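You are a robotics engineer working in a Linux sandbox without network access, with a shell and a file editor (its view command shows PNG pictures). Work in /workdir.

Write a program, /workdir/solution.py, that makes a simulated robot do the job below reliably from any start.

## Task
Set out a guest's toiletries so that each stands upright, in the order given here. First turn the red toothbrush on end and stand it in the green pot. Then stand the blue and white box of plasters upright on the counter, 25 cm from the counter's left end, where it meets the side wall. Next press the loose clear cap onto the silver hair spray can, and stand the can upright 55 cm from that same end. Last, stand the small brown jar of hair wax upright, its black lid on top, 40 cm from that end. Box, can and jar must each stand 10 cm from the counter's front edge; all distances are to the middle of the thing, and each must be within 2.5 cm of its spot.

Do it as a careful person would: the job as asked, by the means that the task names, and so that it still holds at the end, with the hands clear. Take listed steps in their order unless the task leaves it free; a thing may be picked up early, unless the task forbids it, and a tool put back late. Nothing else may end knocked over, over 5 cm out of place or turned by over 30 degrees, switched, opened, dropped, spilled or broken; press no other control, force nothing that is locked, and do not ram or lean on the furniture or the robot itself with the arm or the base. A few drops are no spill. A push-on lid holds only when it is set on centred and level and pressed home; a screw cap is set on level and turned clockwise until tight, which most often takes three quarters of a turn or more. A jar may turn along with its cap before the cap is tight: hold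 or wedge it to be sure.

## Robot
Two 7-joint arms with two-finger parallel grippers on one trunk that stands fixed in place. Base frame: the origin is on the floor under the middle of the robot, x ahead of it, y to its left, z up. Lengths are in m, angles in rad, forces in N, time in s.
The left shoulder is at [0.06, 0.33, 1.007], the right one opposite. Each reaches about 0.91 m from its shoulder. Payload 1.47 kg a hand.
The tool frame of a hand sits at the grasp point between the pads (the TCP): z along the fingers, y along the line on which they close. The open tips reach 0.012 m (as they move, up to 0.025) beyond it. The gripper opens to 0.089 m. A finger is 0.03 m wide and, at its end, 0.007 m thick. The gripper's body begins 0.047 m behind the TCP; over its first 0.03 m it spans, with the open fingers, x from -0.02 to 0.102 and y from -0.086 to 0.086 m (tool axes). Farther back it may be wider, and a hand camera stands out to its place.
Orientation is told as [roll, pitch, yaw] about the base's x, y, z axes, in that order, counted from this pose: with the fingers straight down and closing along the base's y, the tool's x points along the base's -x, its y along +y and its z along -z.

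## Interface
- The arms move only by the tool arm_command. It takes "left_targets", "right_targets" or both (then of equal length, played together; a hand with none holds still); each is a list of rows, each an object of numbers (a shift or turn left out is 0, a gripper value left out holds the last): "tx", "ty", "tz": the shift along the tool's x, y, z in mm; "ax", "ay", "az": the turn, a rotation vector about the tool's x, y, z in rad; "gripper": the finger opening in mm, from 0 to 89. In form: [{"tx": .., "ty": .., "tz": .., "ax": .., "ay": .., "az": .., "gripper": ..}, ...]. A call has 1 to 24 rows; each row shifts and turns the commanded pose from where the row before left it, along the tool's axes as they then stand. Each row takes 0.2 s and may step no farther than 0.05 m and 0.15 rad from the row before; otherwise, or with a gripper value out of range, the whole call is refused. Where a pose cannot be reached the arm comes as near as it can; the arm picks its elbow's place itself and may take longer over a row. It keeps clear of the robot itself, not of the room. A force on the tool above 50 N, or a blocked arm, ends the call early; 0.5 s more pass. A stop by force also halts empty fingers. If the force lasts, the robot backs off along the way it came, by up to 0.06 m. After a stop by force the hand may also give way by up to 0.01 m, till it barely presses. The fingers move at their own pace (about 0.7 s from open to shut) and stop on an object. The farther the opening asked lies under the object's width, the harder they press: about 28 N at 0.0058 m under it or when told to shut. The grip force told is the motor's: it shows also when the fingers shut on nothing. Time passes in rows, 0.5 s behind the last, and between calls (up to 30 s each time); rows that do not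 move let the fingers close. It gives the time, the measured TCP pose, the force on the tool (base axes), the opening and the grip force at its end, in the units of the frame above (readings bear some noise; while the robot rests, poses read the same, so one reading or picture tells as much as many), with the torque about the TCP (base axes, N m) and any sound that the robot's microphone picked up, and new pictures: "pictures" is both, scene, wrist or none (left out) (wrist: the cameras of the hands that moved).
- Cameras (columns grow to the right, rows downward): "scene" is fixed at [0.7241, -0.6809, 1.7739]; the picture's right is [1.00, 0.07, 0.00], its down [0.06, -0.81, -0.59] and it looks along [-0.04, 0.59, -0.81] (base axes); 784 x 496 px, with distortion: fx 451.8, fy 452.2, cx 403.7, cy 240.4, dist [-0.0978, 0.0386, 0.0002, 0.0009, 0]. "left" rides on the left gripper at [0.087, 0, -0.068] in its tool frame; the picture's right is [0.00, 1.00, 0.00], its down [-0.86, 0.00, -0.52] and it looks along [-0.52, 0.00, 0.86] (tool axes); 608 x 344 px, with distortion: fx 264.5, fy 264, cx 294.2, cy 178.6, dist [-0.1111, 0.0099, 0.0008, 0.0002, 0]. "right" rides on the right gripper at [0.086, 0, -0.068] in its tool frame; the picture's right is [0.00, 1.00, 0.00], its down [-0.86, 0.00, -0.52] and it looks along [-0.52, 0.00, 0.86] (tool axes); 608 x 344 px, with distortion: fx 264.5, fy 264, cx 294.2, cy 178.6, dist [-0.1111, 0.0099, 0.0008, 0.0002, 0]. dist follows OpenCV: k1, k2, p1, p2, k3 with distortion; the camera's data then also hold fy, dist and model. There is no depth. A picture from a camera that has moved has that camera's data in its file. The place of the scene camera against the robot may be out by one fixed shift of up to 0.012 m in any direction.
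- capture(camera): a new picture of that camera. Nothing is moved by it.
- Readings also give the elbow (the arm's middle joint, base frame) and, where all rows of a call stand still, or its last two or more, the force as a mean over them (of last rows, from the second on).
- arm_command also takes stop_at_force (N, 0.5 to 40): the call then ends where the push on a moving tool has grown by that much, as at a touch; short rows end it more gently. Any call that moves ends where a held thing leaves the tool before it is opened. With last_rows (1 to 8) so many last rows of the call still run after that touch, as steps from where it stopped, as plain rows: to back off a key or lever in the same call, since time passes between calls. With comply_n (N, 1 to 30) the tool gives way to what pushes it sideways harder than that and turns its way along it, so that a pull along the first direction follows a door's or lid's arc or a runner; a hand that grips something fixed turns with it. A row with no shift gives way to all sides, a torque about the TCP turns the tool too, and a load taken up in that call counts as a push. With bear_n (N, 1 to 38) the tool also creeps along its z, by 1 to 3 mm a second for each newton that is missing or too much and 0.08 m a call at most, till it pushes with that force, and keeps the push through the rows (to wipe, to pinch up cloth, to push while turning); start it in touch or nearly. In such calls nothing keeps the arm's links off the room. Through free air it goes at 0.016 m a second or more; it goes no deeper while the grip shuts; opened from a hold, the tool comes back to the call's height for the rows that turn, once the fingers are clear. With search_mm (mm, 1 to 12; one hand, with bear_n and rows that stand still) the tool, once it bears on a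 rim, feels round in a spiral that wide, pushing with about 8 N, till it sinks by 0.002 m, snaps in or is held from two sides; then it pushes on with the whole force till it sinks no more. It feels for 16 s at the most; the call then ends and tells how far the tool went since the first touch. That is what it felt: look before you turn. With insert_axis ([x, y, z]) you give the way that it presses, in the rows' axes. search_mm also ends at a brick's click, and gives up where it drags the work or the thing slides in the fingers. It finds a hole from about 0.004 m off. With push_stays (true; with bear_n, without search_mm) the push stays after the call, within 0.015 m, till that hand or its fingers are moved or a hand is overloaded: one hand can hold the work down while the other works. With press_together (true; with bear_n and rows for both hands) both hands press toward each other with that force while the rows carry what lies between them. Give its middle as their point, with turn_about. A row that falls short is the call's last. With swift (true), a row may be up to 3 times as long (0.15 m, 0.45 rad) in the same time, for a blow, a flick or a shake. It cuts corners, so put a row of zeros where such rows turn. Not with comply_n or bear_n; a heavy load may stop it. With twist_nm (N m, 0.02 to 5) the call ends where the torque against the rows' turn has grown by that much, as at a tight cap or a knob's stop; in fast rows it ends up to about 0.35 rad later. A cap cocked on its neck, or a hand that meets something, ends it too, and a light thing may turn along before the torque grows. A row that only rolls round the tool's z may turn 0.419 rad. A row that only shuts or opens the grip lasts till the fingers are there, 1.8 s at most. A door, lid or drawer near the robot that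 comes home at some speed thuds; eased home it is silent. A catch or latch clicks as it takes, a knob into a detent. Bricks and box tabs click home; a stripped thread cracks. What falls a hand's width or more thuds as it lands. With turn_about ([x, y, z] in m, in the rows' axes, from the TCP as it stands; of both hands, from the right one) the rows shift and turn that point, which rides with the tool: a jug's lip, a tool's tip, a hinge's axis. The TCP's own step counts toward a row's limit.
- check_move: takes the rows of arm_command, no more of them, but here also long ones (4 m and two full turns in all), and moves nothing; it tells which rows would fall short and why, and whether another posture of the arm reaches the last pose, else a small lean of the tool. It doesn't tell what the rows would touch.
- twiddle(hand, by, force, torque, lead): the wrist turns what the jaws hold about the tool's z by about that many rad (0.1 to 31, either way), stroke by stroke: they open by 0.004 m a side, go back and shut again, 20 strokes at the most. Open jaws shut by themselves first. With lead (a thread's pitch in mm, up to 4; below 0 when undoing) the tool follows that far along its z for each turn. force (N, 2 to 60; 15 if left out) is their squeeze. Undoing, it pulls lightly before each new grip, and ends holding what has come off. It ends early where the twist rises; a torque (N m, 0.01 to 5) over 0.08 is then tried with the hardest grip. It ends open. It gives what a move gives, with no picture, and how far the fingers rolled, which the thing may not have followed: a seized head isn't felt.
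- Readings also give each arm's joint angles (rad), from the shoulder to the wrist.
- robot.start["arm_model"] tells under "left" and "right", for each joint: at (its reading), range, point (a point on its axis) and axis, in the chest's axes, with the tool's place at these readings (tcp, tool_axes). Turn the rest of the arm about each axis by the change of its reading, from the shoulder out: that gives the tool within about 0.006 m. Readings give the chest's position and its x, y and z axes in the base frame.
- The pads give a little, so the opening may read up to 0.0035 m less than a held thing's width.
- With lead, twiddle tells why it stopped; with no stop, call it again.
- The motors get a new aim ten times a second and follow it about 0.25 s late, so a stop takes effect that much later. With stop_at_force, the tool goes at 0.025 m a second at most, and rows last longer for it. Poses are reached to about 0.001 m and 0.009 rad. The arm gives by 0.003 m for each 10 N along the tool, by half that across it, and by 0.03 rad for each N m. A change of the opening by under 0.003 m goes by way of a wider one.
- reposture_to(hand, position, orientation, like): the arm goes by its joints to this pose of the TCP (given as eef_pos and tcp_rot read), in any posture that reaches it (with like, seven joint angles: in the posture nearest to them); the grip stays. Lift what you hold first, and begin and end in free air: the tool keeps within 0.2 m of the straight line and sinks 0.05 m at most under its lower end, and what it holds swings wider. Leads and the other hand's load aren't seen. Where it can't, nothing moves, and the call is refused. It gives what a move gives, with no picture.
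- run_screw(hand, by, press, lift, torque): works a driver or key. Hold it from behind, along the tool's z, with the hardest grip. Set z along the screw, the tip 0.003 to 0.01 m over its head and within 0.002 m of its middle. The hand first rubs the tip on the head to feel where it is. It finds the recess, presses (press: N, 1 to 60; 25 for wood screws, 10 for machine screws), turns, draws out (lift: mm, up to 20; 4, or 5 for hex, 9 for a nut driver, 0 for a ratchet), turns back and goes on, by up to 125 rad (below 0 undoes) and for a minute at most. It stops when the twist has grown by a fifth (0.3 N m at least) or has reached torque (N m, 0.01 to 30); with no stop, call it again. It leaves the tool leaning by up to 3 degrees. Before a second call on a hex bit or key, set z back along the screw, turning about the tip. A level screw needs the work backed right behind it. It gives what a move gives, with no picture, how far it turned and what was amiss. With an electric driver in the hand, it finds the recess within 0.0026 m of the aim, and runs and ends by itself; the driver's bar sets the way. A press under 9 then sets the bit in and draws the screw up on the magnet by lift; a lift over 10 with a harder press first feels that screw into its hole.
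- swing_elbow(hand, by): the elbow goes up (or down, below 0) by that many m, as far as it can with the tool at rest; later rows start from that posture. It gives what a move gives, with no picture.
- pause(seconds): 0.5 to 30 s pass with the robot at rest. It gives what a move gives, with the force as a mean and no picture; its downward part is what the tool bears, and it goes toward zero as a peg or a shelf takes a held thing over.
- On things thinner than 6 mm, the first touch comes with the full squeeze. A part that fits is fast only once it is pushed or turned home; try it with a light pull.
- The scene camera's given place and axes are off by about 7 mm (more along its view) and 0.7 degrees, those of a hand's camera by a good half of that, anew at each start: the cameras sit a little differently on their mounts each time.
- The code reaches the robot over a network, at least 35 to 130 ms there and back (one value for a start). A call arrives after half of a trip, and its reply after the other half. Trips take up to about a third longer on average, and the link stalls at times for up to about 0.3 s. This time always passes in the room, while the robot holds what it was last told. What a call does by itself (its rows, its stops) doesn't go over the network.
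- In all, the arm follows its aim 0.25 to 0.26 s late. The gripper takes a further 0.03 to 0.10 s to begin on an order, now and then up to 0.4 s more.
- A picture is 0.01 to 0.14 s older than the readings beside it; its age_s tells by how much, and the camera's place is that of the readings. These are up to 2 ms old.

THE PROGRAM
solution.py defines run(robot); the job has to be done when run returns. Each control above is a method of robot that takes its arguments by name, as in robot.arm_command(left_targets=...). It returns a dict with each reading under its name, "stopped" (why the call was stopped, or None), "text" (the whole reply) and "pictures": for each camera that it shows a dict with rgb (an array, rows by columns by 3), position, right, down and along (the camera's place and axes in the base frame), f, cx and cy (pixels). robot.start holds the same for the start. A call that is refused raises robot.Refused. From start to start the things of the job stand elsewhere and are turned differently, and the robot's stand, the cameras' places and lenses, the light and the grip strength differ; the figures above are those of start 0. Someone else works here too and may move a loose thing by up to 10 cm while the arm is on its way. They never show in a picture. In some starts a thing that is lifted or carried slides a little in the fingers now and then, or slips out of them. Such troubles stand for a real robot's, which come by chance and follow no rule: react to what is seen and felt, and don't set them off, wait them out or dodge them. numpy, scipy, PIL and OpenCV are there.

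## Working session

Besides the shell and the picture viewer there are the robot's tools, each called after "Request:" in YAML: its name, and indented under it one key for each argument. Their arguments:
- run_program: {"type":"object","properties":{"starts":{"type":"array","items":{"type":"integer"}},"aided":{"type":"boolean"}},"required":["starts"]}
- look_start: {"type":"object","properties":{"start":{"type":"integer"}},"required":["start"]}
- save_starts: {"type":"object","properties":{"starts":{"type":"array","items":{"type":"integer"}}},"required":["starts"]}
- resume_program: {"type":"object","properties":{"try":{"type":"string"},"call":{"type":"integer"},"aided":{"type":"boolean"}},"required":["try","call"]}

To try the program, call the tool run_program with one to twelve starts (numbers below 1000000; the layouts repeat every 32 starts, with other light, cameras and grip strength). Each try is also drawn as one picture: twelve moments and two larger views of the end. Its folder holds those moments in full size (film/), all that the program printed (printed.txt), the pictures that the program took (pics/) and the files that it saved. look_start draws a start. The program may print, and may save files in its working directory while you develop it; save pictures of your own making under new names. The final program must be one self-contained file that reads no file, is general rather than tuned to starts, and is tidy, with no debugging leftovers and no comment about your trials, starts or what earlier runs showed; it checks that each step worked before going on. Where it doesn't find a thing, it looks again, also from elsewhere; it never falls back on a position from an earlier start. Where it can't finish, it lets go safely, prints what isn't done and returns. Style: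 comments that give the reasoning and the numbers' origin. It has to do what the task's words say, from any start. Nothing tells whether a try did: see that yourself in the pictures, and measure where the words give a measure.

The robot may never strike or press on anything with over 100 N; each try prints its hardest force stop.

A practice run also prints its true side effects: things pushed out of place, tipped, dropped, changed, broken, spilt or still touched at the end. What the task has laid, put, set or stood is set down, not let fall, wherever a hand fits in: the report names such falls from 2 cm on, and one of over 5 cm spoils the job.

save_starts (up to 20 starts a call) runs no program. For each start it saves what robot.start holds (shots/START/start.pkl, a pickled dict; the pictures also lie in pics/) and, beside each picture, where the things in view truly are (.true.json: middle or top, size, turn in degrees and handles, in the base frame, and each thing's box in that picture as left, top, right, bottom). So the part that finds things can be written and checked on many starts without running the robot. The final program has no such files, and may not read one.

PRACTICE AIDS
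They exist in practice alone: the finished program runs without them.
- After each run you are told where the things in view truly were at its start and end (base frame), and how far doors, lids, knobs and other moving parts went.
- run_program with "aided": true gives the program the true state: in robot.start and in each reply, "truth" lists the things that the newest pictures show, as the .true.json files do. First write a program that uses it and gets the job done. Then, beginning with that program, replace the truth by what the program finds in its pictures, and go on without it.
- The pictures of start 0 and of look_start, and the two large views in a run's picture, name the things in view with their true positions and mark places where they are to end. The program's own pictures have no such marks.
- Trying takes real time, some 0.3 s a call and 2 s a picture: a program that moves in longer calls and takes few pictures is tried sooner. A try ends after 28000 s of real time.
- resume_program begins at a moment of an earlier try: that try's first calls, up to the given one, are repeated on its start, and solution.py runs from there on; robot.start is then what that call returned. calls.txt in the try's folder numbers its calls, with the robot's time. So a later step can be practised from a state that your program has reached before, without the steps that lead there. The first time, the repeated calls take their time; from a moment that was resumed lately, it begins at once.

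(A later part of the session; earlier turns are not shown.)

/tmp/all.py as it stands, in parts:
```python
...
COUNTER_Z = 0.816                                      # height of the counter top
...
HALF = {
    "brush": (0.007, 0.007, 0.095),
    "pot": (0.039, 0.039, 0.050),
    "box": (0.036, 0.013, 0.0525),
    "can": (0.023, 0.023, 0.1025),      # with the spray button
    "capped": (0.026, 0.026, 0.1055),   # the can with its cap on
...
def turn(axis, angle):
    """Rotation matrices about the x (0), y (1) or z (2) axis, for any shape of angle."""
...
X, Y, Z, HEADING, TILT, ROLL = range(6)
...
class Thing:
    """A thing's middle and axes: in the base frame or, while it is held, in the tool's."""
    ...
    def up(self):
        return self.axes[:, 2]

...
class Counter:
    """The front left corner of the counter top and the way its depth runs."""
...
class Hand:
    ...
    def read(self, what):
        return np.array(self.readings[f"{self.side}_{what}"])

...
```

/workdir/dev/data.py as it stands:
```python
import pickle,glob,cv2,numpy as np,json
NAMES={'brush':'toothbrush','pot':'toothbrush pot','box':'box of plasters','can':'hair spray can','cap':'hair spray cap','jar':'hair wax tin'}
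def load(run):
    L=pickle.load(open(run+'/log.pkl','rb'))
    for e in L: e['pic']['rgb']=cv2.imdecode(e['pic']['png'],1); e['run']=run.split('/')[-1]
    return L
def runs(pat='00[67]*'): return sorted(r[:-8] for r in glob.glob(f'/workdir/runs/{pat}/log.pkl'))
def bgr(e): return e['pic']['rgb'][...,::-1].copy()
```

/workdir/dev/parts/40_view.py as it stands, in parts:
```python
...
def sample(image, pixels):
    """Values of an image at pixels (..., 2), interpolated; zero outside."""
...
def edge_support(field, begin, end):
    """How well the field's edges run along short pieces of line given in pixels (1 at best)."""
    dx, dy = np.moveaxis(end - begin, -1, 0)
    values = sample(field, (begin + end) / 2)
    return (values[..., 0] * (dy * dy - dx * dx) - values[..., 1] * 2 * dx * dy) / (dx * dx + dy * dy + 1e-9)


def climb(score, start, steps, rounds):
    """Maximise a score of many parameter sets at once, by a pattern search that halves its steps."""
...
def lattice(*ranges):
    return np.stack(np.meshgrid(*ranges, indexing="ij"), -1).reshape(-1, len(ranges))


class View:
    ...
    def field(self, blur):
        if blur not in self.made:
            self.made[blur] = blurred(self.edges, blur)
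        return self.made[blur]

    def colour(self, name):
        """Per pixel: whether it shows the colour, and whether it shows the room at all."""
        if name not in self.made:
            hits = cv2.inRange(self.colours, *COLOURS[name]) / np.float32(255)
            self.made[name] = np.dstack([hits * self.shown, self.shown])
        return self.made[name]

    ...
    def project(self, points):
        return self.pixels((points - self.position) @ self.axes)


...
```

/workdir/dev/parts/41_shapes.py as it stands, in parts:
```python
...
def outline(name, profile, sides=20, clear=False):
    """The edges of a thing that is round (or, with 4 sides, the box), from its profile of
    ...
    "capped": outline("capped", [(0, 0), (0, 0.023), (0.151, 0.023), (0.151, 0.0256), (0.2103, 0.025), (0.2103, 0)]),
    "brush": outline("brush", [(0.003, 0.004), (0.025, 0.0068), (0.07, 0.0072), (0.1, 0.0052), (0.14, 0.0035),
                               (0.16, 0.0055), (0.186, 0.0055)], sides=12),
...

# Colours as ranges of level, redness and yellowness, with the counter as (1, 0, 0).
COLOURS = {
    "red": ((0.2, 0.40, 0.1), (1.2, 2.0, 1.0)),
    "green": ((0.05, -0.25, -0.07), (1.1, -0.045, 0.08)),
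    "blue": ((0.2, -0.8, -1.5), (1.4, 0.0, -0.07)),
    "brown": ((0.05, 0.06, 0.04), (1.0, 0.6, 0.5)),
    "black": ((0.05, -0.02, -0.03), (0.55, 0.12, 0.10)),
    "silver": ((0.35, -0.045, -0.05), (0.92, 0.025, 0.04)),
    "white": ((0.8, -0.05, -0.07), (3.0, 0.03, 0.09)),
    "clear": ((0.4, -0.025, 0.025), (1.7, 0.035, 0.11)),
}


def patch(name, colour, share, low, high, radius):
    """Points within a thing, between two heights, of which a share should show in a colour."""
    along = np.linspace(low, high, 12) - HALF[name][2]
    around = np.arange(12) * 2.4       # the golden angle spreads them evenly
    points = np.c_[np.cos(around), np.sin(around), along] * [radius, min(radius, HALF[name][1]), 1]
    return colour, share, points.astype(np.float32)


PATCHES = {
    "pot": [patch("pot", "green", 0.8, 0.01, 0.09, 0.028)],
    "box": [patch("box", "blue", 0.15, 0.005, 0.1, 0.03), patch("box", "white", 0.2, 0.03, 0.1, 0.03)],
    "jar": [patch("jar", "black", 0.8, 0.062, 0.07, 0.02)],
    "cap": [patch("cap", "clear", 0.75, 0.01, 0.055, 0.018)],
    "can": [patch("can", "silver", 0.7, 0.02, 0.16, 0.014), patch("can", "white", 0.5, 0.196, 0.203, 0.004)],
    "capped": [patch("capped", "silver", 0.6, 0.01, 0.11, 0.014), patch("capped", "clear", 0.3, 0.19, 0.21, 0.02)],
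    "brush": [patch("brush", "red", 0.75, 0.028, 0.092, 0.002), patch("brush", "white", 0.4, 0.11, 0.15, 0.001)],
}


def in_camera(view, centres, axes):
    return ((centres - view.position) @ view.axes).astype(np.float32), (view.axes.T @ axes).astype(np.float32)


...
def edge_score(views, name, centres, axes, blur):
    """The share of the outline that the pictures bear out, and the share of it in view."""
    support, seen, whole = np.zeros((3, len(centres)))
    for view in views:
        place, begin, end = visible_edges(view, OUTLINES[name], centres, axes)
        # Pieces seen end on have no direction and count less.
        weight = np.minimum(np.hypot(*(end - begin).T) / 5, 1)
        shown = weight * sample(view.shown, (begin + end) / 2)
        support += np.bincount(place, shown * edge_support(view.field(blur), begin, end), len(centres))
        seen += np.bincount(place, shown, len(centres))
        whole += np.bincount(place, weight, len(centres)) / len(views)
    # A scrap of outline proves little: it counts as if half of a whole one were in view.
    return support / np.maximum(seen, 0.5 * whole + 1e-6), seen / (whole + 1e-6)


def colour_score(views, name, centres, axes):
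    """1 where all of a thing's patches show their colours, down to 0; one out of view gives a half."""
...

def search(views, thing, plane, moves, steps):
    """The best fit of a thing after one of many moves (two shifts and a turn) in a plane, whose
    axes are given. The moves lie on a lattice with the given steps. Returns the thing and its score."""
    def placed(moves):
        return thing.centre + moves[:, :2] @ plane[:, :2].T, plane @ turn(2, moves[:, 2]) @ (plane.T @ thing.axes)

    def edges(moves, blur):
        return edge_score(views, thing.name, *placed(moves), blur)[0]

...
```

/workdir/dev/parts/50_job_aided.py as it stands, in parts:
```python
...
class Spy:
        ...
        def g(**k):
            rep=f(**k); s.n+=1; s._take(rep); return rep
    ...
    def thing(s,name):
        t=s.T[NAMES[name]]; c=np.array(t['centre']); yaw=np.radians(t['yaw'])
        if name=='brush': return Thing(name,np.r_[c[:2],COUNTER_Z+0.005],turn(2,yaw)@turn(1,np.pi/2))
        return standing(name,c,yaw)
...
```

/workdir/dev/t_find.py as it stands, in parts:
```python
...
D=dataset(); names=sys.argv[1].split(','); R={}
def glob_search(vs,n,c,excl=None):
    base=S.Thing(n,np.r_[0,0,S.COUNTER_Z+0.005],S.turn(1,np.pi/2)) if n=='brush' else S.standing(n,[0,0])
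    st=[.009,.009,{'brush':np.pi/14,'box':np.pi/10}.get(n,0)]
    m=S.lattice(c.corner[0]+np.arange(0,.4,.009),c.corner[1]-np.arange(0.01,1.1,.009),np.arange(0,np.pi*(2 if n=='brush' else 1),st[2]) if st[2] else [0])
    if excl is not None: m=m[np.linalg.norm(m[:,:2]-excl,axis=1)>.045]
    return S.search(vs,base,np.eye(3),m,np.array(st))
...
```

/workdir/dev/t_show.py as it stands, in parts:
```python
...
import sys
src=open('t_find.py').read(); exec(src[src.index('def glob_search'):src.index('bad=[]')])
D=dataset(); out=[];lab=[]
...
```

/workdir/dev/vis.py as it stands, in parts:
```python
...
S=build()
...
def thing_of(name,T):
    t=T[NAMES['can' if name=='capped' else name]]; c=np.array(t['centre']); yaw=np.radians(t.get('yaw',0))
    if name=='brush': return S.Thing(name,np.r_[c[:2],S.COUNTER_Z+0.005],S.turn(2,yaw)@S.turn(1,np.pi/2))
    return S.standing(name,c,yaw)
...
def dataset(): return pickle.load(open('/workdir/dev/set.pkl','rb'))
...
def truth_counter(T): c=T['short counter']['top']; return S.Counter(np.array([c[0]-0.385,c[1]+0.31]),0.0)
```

View /workdir/dev/m1.png

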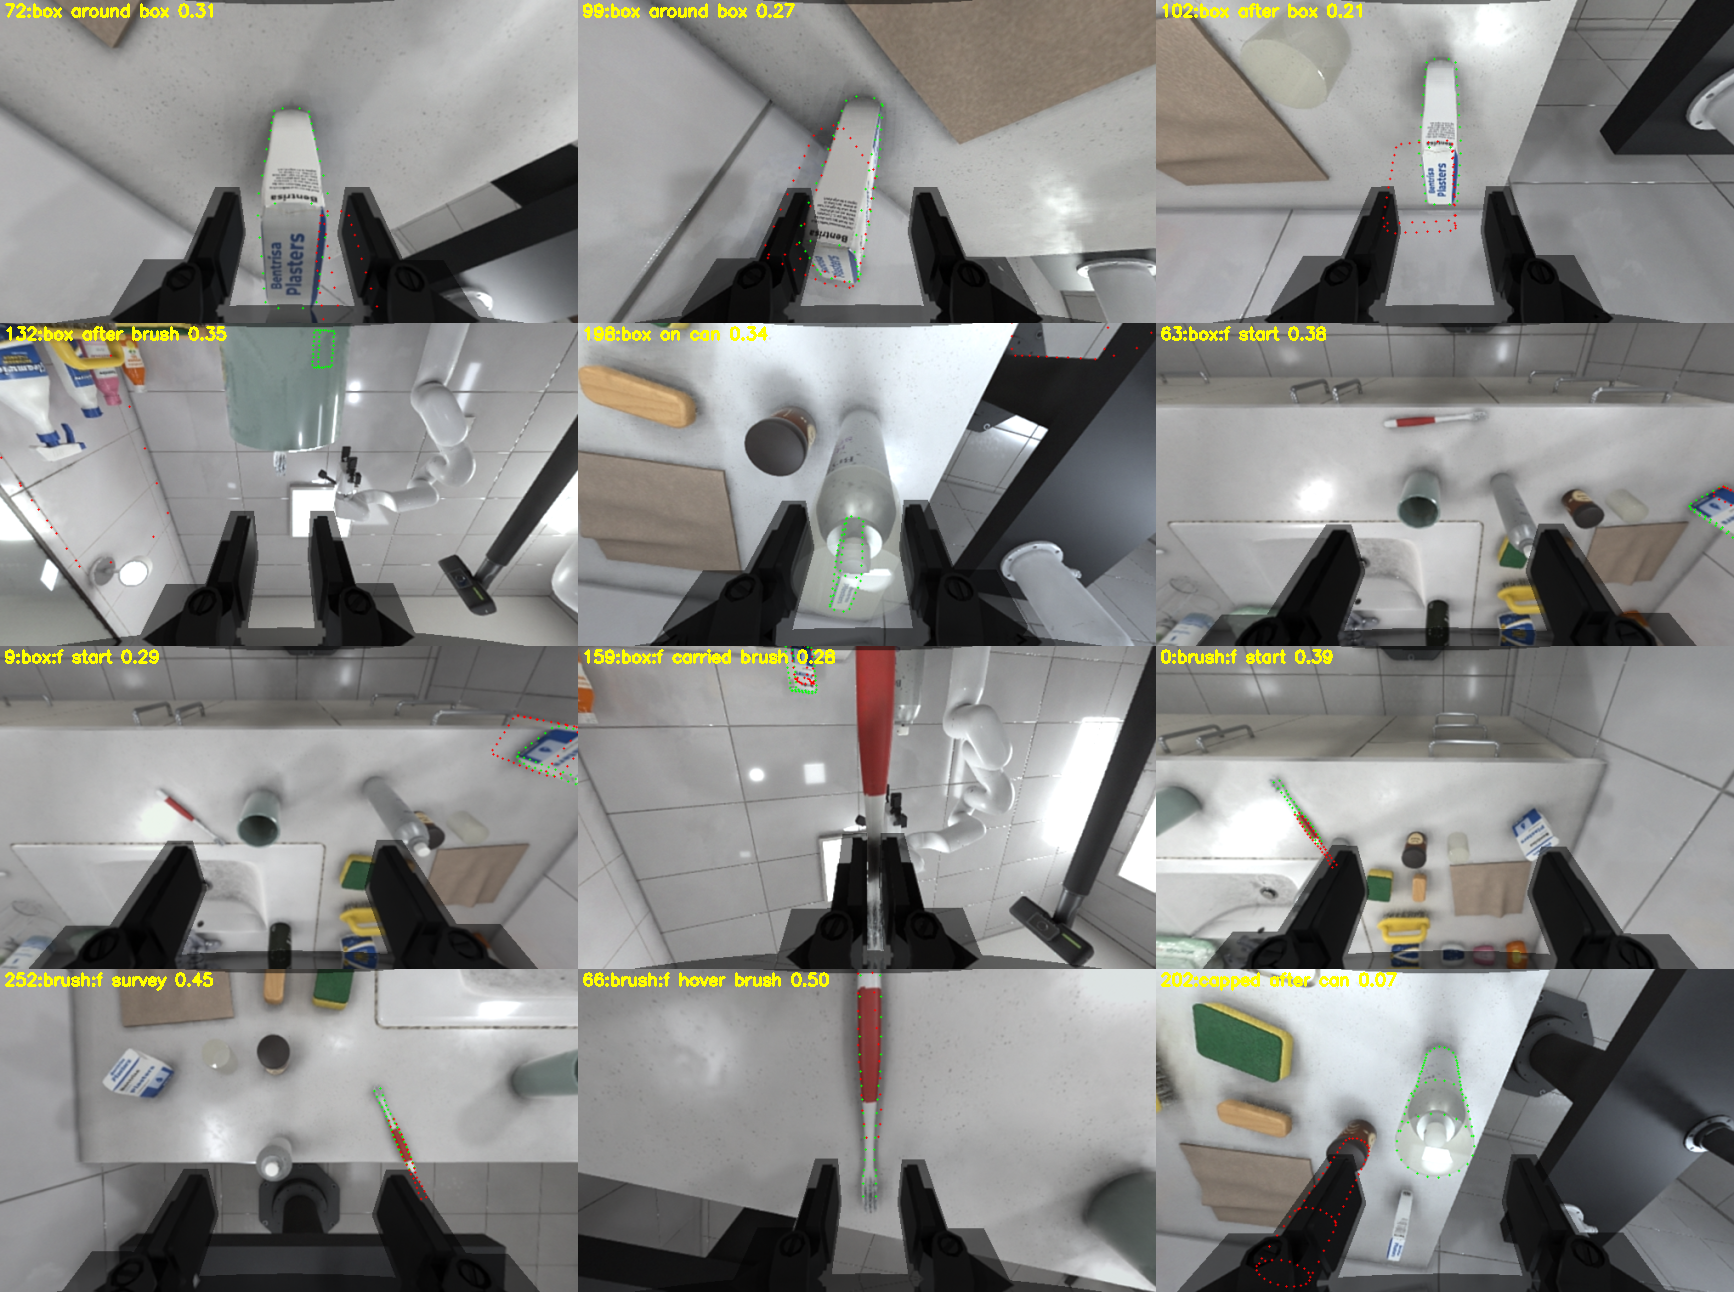

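```bash
cd /workdir/dev; python3 - <<'E'
s=open('parts/41_shapes.py').read()
a=s.index("# Colours as ranges"); b=s.index("def in_camera")
s=s[:a]+'''# Colours as ranges of level, redness and yellowness, with the counter as (1, 0, 0).
COLOURS = {
    "red": ((0.2, 0.40, 0.1), (1.2, 2.0, 1.0)),
    "green": ((0.05, -0.25, -0.07), (1.2, -0.045, 0.08)),
    "blue": ((0.2, -0.8, -1.5), (1.4, 0.0, -0.13)),
    "black": ((0.05, -0.02, -0.03), (0.6, 0.12, 0.10)),
    "silver": ((0.35, -0.045, -0.05), (1.15, 0.025, 0.05)),
    "white": ((0.7, -0.05, -0.07), (3.0, 0.03, 0.09)),
    "clear": ((0.4, -0.025, 0.025), (1.7, 0.035, 0.11)),
}


def patch(name, colour, share, heights, radius):
    """Points within a thing, spread over some heights, of which a share should show in a colour."""
    along = np.interp(np.linspace(0, len(heights) - 1, 12), range(len(heights)), heights) - HALF[name][2]
    around = np.arange(12) * 2.4       # the golden angle spreads them evenly
    points = np.c_[np.cos(around), np.sin(around), along] * [radius, min(radius, 0.6 * HALF[name][1]), 1]
    return colour, share, points.astype(np.float32)


# The box has a blue field at the foot of its front and blue print on its top.
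PATCHES = {
    "pot": [patch("pot", "green", 0.8, (0.01, 0.09), 0.028)],
    "box": [patch("box", "blue", 0.2, (0.005, 0.03, 0.104, 0.104), 0.022), patch("box", "white", 0.2, (0.02, 0.1), 0.03)],
    "jar": [patch("jar", "black", 0.8, (0.062, 0.07), 0.02)],
    "cap": [patch("cap", "clear", 0.75, (0.01, 0.055), 0.018)],
    "can": [patch("can", "silver", 0.7, (0.02, 0.16), 0.014), patch("can", "white", 0.5, (0.196, 0.203), 0.004)],
    "capped": [patch("capped", "silver", 0.6, (0.01, 0.11), 0.014), patch("capped", "clear", 0.25, (0.17, 0.21), 0.02)],
    "brush": [patch("brush", "red", 0.75, (0.028, 0.092), 0.002), patch("brush", "white", 0.4, (0.11, 0.15), 0.001)],
}


'''+s[b:]
s=s.replace('''    # A scrap of outline proves little: it counts as if half of a whole one were in view.
    return support / np.maximum(seen, 0.5 * whole + 1e-6), seen / (whole + 1e-6)''','''    # A scrap of outline proves little, so what is out of view counts half against it.
    return support / (np.maximum(seen, (seen + whole) / 2) + 1e-6), seen / (whole + 1e-6)''')
s=s[:s.index("def search(")]+'''def search(views, name, placed, trials, steps):
    """The best fit of a thing and its score. placed turns parameters into centres and axes;
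    the trials are parameters on a lattice with the given steps."""
    def edges(trials, blur):
        return edge_score(views, name, *placed(trials), blur)[0]

    def colours(trials):
        return np.concatenate([colour_score(views, name, *placed(trials[k:k + 20000]))
                               for k in range(0, len(trials), 20000)])

    # Colour is cheap and thins the field; blurred edges thin it further.
    colour = colours(trials)
    kept = np.argsort(-colour)[:int(np.clip((colour > 0.6 * colour.max()).sum(), 50, 6000))]
    trials = trials[kept[np.argsort(-edges(trials[kept], 3.0) * colour[kept])[:60]]]
    trials = (trials[:, None] + lattice(*np.outer(steps, [-1 / 3, 0, 1 / 3]))).reshape(-1, len(steps))
    rough = edges(trials, 1.5) * colours(trials)
    fits = []
    for _ in range(3):
        start = trials[np.argmax(rough)]
        rough[np.all(np.abs(trials - start) <= steps, axis=1)] = -1
        fit = climb(lambda x: edges(x, 0.6), start, np.divide(steps, 8), 3)[None]
        fits.append((edges(fit, 0.6)[0] * colours(fit)[0], fit))
    score, fit = max(fits, key=lambda entry: entry[0])
    centres, axes = placed(fit)
    return Thing(name, centres[0], axes[0]), score


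def fit_on_counter(views, thing, places, swing=np.pi):
    """Fit a thing, resting as it does, at one of the places and turned by up to swing either way."""
    round_ = thing.name != "box" and abs(thing.up[2]) > 0.9
    steps = [GRID, GRID] + ([] if round_ else [0.22])
    yaws = np.arange(-round(swing / 0.22), round(swing / 0.22) + 1) * 0.22

    def placed(trials):
        centres = np.c_[trials[:, :2], np.full(len(trials), thing.centre[2])]
        return centres, turn(2, trials[:, 2:].sum(1)) @ thing.axes

    trials = places if round_ else np.c_[np.repeat(places, len(yaws), 0), np.tile(yaws, len(places))]
    return search(views, thing.name, placed, trials, steps)


def find_counter(views):
    """The front edge and the foot of the side wall are the lines at the counter's height that
    all the pictures agree on, the one across the robot's front and the other square to it."""
    def support(starts, directions, lengths, blur):
        points = starts[:, None] + directions[:, None] * lengths[:, None]
        points = np.dstack([points, np.full(points.shape[:2], COUNTER_Z)])
        total, seen = 0, 0
        for view in views:
            pixels = view.project(points)
            shown = sample(view.shown, (pixels[:, 1:] + pixels[:, :-1]) / 2)
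            total += (shown * edge_support(view.field(blur), pixels[:, :-1], pixels[:, 1:])).sum(1)
            seen += shown.sum(1)
        return total / (seen + len(lengths))

    def front(trials, blur=1.0):
        return support(trials[:, :1] * [1, 0], turn(2, trials[:, 1])[:, :2, 1], np.linspace(-0.3, 0.4, 60), blur)

    trials = lattice(np.arange(0.2, 0.6, 0.003), np.arange(-0.15, 0.151, 0.01))
    ahead, yaw = climb(front, trials[np.argmax(front(trials, 2.0))], [0.001, 0.004], 3)
    inward, leftward = turn(2, yaw)[:2, :2].T
    corners = [ahead, 0] + np.arange(0.25, 0.8, 0.001)[:, None] * leftward
    # The foremost 0.27 m of the top are bare of the sink, the cloth and other straight things.
    wall = support(corners, np.tile(inward, (len(corners), 1)), np.linspace(0.01, 0.27, 30), 1.5)
    return Counter(corners[np.argmax(wall)], yaw), min(front(np.array([[ahead, yaw]]))[0], wall.max())

GRID = 0.009
'''
open('parts/41_shapes.py','w').write(s)
s=open('parts/40_view.py').read()
s=s.replace('''            self.made[name] = np.dstack''','''            if name == "blue":
                hits = cv2.dilate(hits, np.ones((7, 7)))     # much of the blue is thin print
            self.made[name] = np.dstack''')
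open('parts/40_view.py','w').write(s)
s=open('t_find.py').read()
a=s.index("    st=[.009"); b=s.index("bad=[]")
s=s[:a]+'''    m=S.lattice(c.corner[0]+np.arange(0,.4,.009),c.corner[1]-np.arange(0.01,1.1,.009))
    if excl is not None: m=m[np.linalg.norm(m[:,:2]-excl,axis=1)>.045]
    return S.fit_on_counter(vs,base,m,np.pi if n=='brush' else np.pi/2)
'''+s[b:]
open('t_find.py','w').write(s)
E
cat > t_joint.py <<'E'
from vis import *
import time,sys
src=open('t_find.py').read(); exec(src[src.index('def glob_search'):src.index('bad=[]')])
D=dataset(); G={}
for e in D:
    if e['note'] in('start','survey'): G.setdefault(e['run'],[]).append(e)
R={}
for k,(run,es) in enumerate(G.items()):
    if k%2!=int(sys.argv[1]): continue
    if 'shot' not in run: es=es+G['shot%d'%(int(run.split('start')[1])%32)]
    vs=[view(e) for e in es]; T=es[-1]['truth']; c=truth_counter(T); f,s=S.find_counter(vs)
    line=f'{run} edge/wall {np.round((f.corner-c.corner)*1000)} yaw {f.yaw:.3f} s {s:.2f}'
    for n in NAMES:
        th=thing_of(n,T); g,s=glob_search(vs,n,c); err=np.linalg.norm(g.centre-th.centre)*1000; s2=glob_search(vs,n,c,th.centre[:2])[1]
        R.setdefault(n,[]).append((err,s,s2))
        if err>8 or s<1.3*s2: line+=f' | {n} err {err:.0f} s {s:.2f} f {s2:.2f}'
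    print(line)
for n in R:
    a=np.array(R[n]); p=lambda x,q:np.round(np.percentile(x,q),2).tolist(); print(n,'err',p(a[:,0],[50,90]),'s',p(a[:,1],[0,10,50]),'false',p(a[:,2],[50,90,100]))
E
(python3 t_joint.py 0 > /tmp/a.txt 2>&1 &  python3 t_joint.py 1 > /tmp/b.txt 2>&1; wait); cat /tmp/a.txt /tmp/b.txt
```

```text
shot0 edge/wall [ -1. 265.] yaw 0.003 s 0.25 | brush err 3 s 0.35 f 0.28
shot2 edge/wall [5. 1.] yaw -0.017 s 0.16 | brush err 7 s 0.43 f 0.36
shot4 edge/wall [ 2. -0.] yaw -0.003 s 0.24 | brush err 4 s 0.37 f 0.32
shot6 edge/wall [0. 0.] yaw 0.000 s 0.26 | brush err 2 s 0.50 f 0.39
shot8 edge/wall [ -7. 198.] yaw -0.002 s 0.29
shot10 edge/wall [-4.  8.] yaw -0.004 s 0.24
shot12 edge/wall [0. 3.] yaw -0.001 s 0.31
shot14 edge/wall [ 1. -1.] yaw 0.000 s 0.28
shot16 edge/wall [1. 3.] yaw -0.001 s 0.20
shot18 edge/wall [-3.  4.] yaw -0.001 s 0.24
shot20 edge/wall [-6.  5.] yaw 0.011 s 0.23
shot22 edge/wall [-2.  1.] yaw 0.004 s 0.20 | brush err 11 s 0.42 f 0.37
shot24 edge/wall [  2. 210.] yaw -0.003 s 0.26
shot26 edge/wall [-1.  1.] yaw -0.007 s 0.21 | brush err 4 s 0.49 f 0.41
shot28 edge/wall [ 0. -2.] yaw -0.005 s 0.22 | cap err 137 s 0.18 f 0.18
shot30 edge/wall [ -4. 233.] yaw 0.005 s 0.28
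006_start0 edge/wall [1. 3.] yaw -0.006 s 0.28
006_start5 edge/wall [0. 1.] yaw -0.002 s 0.27 | brush err 1 s 0.39 f 0.31
007_start34 edge/wall [1. 0.] yaw 0.000 s 0.22
007_start38 edge/wall [1. 2.] yaw -0.002 s 0.33 | brush err 6 s 0.48 f 0.40
007_start40 edge/wall [-1.  1.] yaw 0.003 s 0.31 | brush err 13 s 0.45 f 0.34
brush err [4.08, 7.33] s [0.21, 0.35, 0.43] false [0.32, 0.39, 0.41]
pot err [3.14, 5.28] s [0.3, 0.33, 0.38] false [0.06, 0.11, 0.13]
box err [1.97, 4.01] s [0.26, 0.27, 0.31] false [0.14, 0.17, 0.24]
can err [1.85, 3.56] s [0.25, 0.29, 0.32] false [0.16, 0.2, 0.22]
cap err [2.08, 5.26] s [0.18, 0.25, 0.31] false [0.13, 0.15, 0.18]
jar err [2.1, 4.55] s [0.28, 0.35, 0.41] false [0.03, 0.07, 0.07]
shot1 edge/wall [ -2. 267.] yaw -0.003 s 0.26 | brush err 17 s 0.37 f 0.33
shot3 edge/wall [ 0. -0.] yaw -0.006 s 0.13 | brush err 2 s 0.19 f 0.16
shot5 edge/wall [-2.  2.] yaw 0.000 s 0.22 | brush err 6 s 0.38 f 0.33
shot7 edge/wall [-1.  6.] yaw -0.010 s 0.24
shot9 edge/wall [  1. 204.] yaw -0.002 s 0.26
shot11 edge/wall [-1.  6.] yaw 0.000 s 0.30 | brush err 4 s 0.17 f 0.17
shot13 edge/wall [1. 3.] yaw -0.004 s 0.22
shot15 edge/wall [-2.  1.] yaw 0.001 s 0.29 | brush err 3 s 0.38 f 0.32
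shot17 edge/wall [-1. -0.] yaw -0.001 s 0.15
shot19 edge/wall [-1.  1.] yaw -0.001 s 0.18 | brush err 5 s 0.32 f 0.24
shot21 edge/wall [-1.  1.] yaw 0.003 s 0.23
shot23 edge/wall [-1.  2.] yaw -0.001 s 0.31
shot25 edge/wall [-6. -2.] yaw 0.002 s 0.22
shot27 edge/wall [  5. 228.] yaw -0.015 s 0.26 | brush err 10 s 0.42 f 0.41
shot29 edge/wall [ -1. 242.] yaw 0.000 s 0.25 | can err 504 s 0.16 f 0.16
shot31 edge/wall [2. 2.] yaw -0.003 s 0.16
006_start24 edge/wall [ 0. -2.] yaw -0.001 s 0.29
007_start33 edge/wall [1. 1.] yaw 0.000 s 0.27 | brush err 2 s 0.44 f 0.36
007_start35 edge/wall [  3. 208.] yaw -0.002 s 0.16
007_start39 edge/wall [-0.  3.] yaw 0.000 s 0.29
brush err [3.12, 7.26] s [0.17, 0.3, 0.41] false [0.31, 0.36, 0.41]
pot err [2.21, 3.9] s [0.25, 0.32, 0.38] false [0.06, 0.07, 0.09]
box err [1.51, 3.45] s [0.28, 0.3, 0.32] false [0.14, 0.17, 0.19]
can err [1.37, 3.64] s [0.16, 0.28, 0.31] false [0.16, 0.18, 0.19]
cap err [1.76, 3.16] s [0.16, 0.22, 0.29] false [0.14, 0.16, 0.18]
jar err [1.72, 2.65] s [0.15, 0.18, 0.41] false [0.03, 0.06, 0.11]
```

```bash
cd /workdir/dev; python3 - <<'E'
from vis import *
D=dataset(); zs=np.arange(-.01,.205,.002); A=[];W=[]
for e in D:
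    if e['note'] not in('hover brush','survey') or 'brush' not in e['rest'] or e['cam']!='right': continue
    v=view(e); th=thing_of('brush',e['truth']); P=th.centre+np.outer(zs-.095,th.up)+[0,0,.004]
    s=S.sample(np.dstack([v.colours,v.shown]),v.project(P)); s[s[:,3]<.99]=np.nan; A.append(s)
    if e['note']=='hover brush':
        rs=np.arange(.002,.011,.0005); side=np.cross(th.up,[0,0,1]); Z,R=np.meshgrid(zs-.095,rs,indexing='ij')
        w=0
        for sg in(-1,1):
            Q=th.centre+Z[...,None]*th.up+sg*R[...,None]*side; w=w+S.edge_support(v.edges,v.project(Q),v.project(Q+.002*th.up))
        W.append(w)
A=np.nanmedian(A,0); W=np.mean(W,0)
print([(round(z*1000),round(float(a[1]),2)) for z,a in zip(zs,A) if .05<a[1]<.7])
print([(round(z*1000),round(float(a[0]),2),float(round(rs[np.argmax(w)]*1000,1))) for z,a,w in zip(zs,A,W)][::4])
E
```

```text
[(24, 0.15), (26, 0.39), (94, 0.63), (96, 0.18)]
[(-10, 1.01, 8.0), (-2, 0.94, 7.0), (6, 1.16, 7.5), (14, 1.2, 8.0), (22, 1.12, 6.5), (30, 0.52, 7.0), (38, 0.52, 7.5), (46, 0.52, 7.5), (54, 0.51, 7.5), (62, 0.51, 7.5), (70, 0.51, 7.0), (78, 0.51, 6.5), (86, 0.51, 6.0), (94, 0.56, 5.5), (102, 1.11, 4.5), (110, 1.1, 4.0), (118, 1.1, 3.5), (126, 1.08, 3.5), (134, 1.07, 3.0), (142, 1.05, 3.0), (150, 1.04, 3.5), (158, 0.97, 6.0), (166, 0.76, 6.5), (174, 0.73, 6.5), (182, 0.77, 6.5), (190, 0.86, 6.0), (198, 0.94, 4.5)]
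```

```bash
cd /workdir/dev; python3 - <<'E'
s=open('parts/41_shapes.py').read()
a=s.index('    "brush": outline('); b=s.index("}\n\n# Colours")
s=s[:a]+'''    # Of the brush only the head's half, as that tells which way round it lies.
    "brush": outline("brush", [(0.075, 0.0067), (0.115, 0.0036), (0.148, 0.003), (0.16, 0.006), (0.188, 0.006)], sides=12),
'''+s[b:]
s=s.replace('''[patch("brush", "red", 0.75, (0.028, 0.092), 0.002), patch("brush", "white", 0.4, (0.11, 0.15), 0.001)]''','''[patch("brush", "red", 0.95, (0.03, 0.091), 0.001), patch("brush", "white", 0.5, (0.1, 0.14), 0.001)]''')
s=s.replace('''        fit = climb(lambda x: edges(x, 0.6), start, np.divide(steps, 8), 3)[None]
        fits.append((edges(fit, 0.6)[0] * colours(fit)[0], fit))''','''        fit = climb(fine, start, np.divide(steps, 8), 3)[None]
        fits.append((fine(fit)[0], fit))''')
s=s.replace('''    # Colour is cheap and''','''    def fine(trials):
        return edges(trials, 0.6) * colours(trials)

    # Colour is cheap and''')
s=s.replace('''    wall = support(corners, np.tile(inward, (len(corners), 1)), np.linspace(0.01, 0.27, 30), 1.5)
''','''    wall = support(corners, inward[None], np.linspace(0.01, 0.27, 30), 1.5)
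    # The joints of the wall's tiles run the same way, but the front edge does not end at them.
    before, beyond = (support(corners, leftward[None], np.linspace(0, reach, 20), 1.5) for reach in (-0.15, 0.15))
    wall *= np.clip((before - beyond) / 0.12, 0, 1)
''')
open('parts/41_shapes.py','w').write(s)
E
(python3 t_joint.py 0 > /tmp/a.txt 2>&1 &  python3 t_joint.py 1 > /tmp/b.txt 2>&1; wait); cat /tmp/a.txt /tmp/b.txt | awk '/\||err \[/ {print; next} {printf "%s %s %s %s; ", $3,$4,$5,$NF}'
```

```text
shot0 edge/wall [-0. -0.] yaw 0.003 s 0.21 | brush err 10 s 0.30 f 0.14
shot2 edge/wall [ 5. -0.] yaw -0.017 s 0.09 | brush err 9 s 0.40 f 0.28
shot4 edge/wall [ 2. -9.] yaw -0.003 s 0.10 | brush err 8 s 0.27 f 0.22
[ 0. -2.] 0.21; shot8 edge/wall [-7. -0.] yaw -0.002 s 0.26 | brush err 10 s 0.33 f 0.19
[-4. -3.] yaw 0.11; [ 0. -9.] 0.14; [ 1. -1.] 0.22; [1. 3.] yaw 0.20; [-3. -8.] yaw 0.15; [-6. 5.] yaw 0.23; [-2. 1.] yaw 0.20; [ 2. 208.] 0.13; shot26 edge/wall [-1.  1.] yaw -0.007 s 0.21 | brush err 8 s 0.43 f 0.23 | box err 1 s 0.32 f 0.28
shot28 edge/wall [ 0. -3.] yaw -0.005 s 0.21 | cap err 137 s 0.18 f 0.18
[-2. -2.] yaw 0.26; [1. 3.] yaw 0.28; [0. 1.] yaw 0.27; [1. 0.] yaw 0.22; 007_start38 edge/wall [1. 2.] yaw -0.002 s 0.33 | brush err 9 s 0.43 f 0.26
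007_start40 edge/wall [-1.  1.] yaw 0.003 s 0.31 | brush err 8 s 0.39 f 0.19
brush err [5.95, 8.94] s [0.2, 0.27, 0.36] false [0.18, 0.26, 0.28]
pot err [3.14, 5.28] s [0.3, 0.33, 0.38] false [0.06, 0.11, 0.13]
box err [1.97, 4.01] s [0.26, 0.27, 0.31] false [0.14, 0.17, 0.28]
can err [1.85, 3.56] s [0.25, 0.29, 0.32] false [0.16, 0.2, 0.22]
cap err [2.08, 5.26] s [0.18, 0.25, 0.31] false [0.13, 0.16, 0.18]
jar err [2.1, 4.55] s [0.28, 0.35, 0.41] false [0.04, 0.07, 0.07]
shot1 edge/wall [ -2. 266.] yaw -0.003 s 0.21 | brush err 13 s 0.30 f 0.18
[ 0. -0.] 0.13; [ -2. -10.] 0.13; [-1. 5.] yaw 0.23; [1. 1.] yaw 0.22; shot11 edge/wall [-1.  5.] yaw 0.000 s 0.27 | brush err 3 s 0.17 f 0.15
[ 1. -8.] 0.11; [-2. 1.] yaw 0.29; [-1. -3.] yaw 0.10; shot19 edge/wall [ -1. -10.] yaw -0.001 s 0.07 | brush err 14 s 0.24 f 0.11
[-1. 1.] yaw 0.23; [-1. 2.] yaw 0.31; shot25 edge/wall [-6. -2.] yaw 0.002 s 0.22 | brush err 10 s 0.33 f 0.13
shot27 edge/wall [2. 4.] yaw -0.015 s 0.18 | brush err 10 s 0.34 f 0.28
shot29 edge/wall [-1.  0.] yaw 0.000 s 0.06 | can err 504 s 0.16 f 0.16
[ 2. -5.] 0.07; [ 0. -2.] 0.29; [1. 1.] yaw 0.27; [ 3. -0.] 0.15; [-0. 3.] yaw 0.29; brush err [3.13, 10.51] s [0.17, 0.23, 0.35] false [0.15, 0.2, 0.28]
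pot err [2.27, 3.94] s [0.25, 0.33, 0.38] false [0.06, 0.07, 0.09]
box err [1.51, 3.45] s [0.28, 0.3, 0.32] false [0.14, 0.17, 0.19]
can err [1.37, 3.64] s [0.16, 0.28, 0.31] false [0.16, 0.18, 0.2]
cap err [1.76, 3.61] s [0.16, 0.22, 0.29] false [0.14, 0.16, 0.19]
jar err [1.74, 3.32] s [0.16, 0.18, 0.41] false [0.04, 0.06, 0.11]
```

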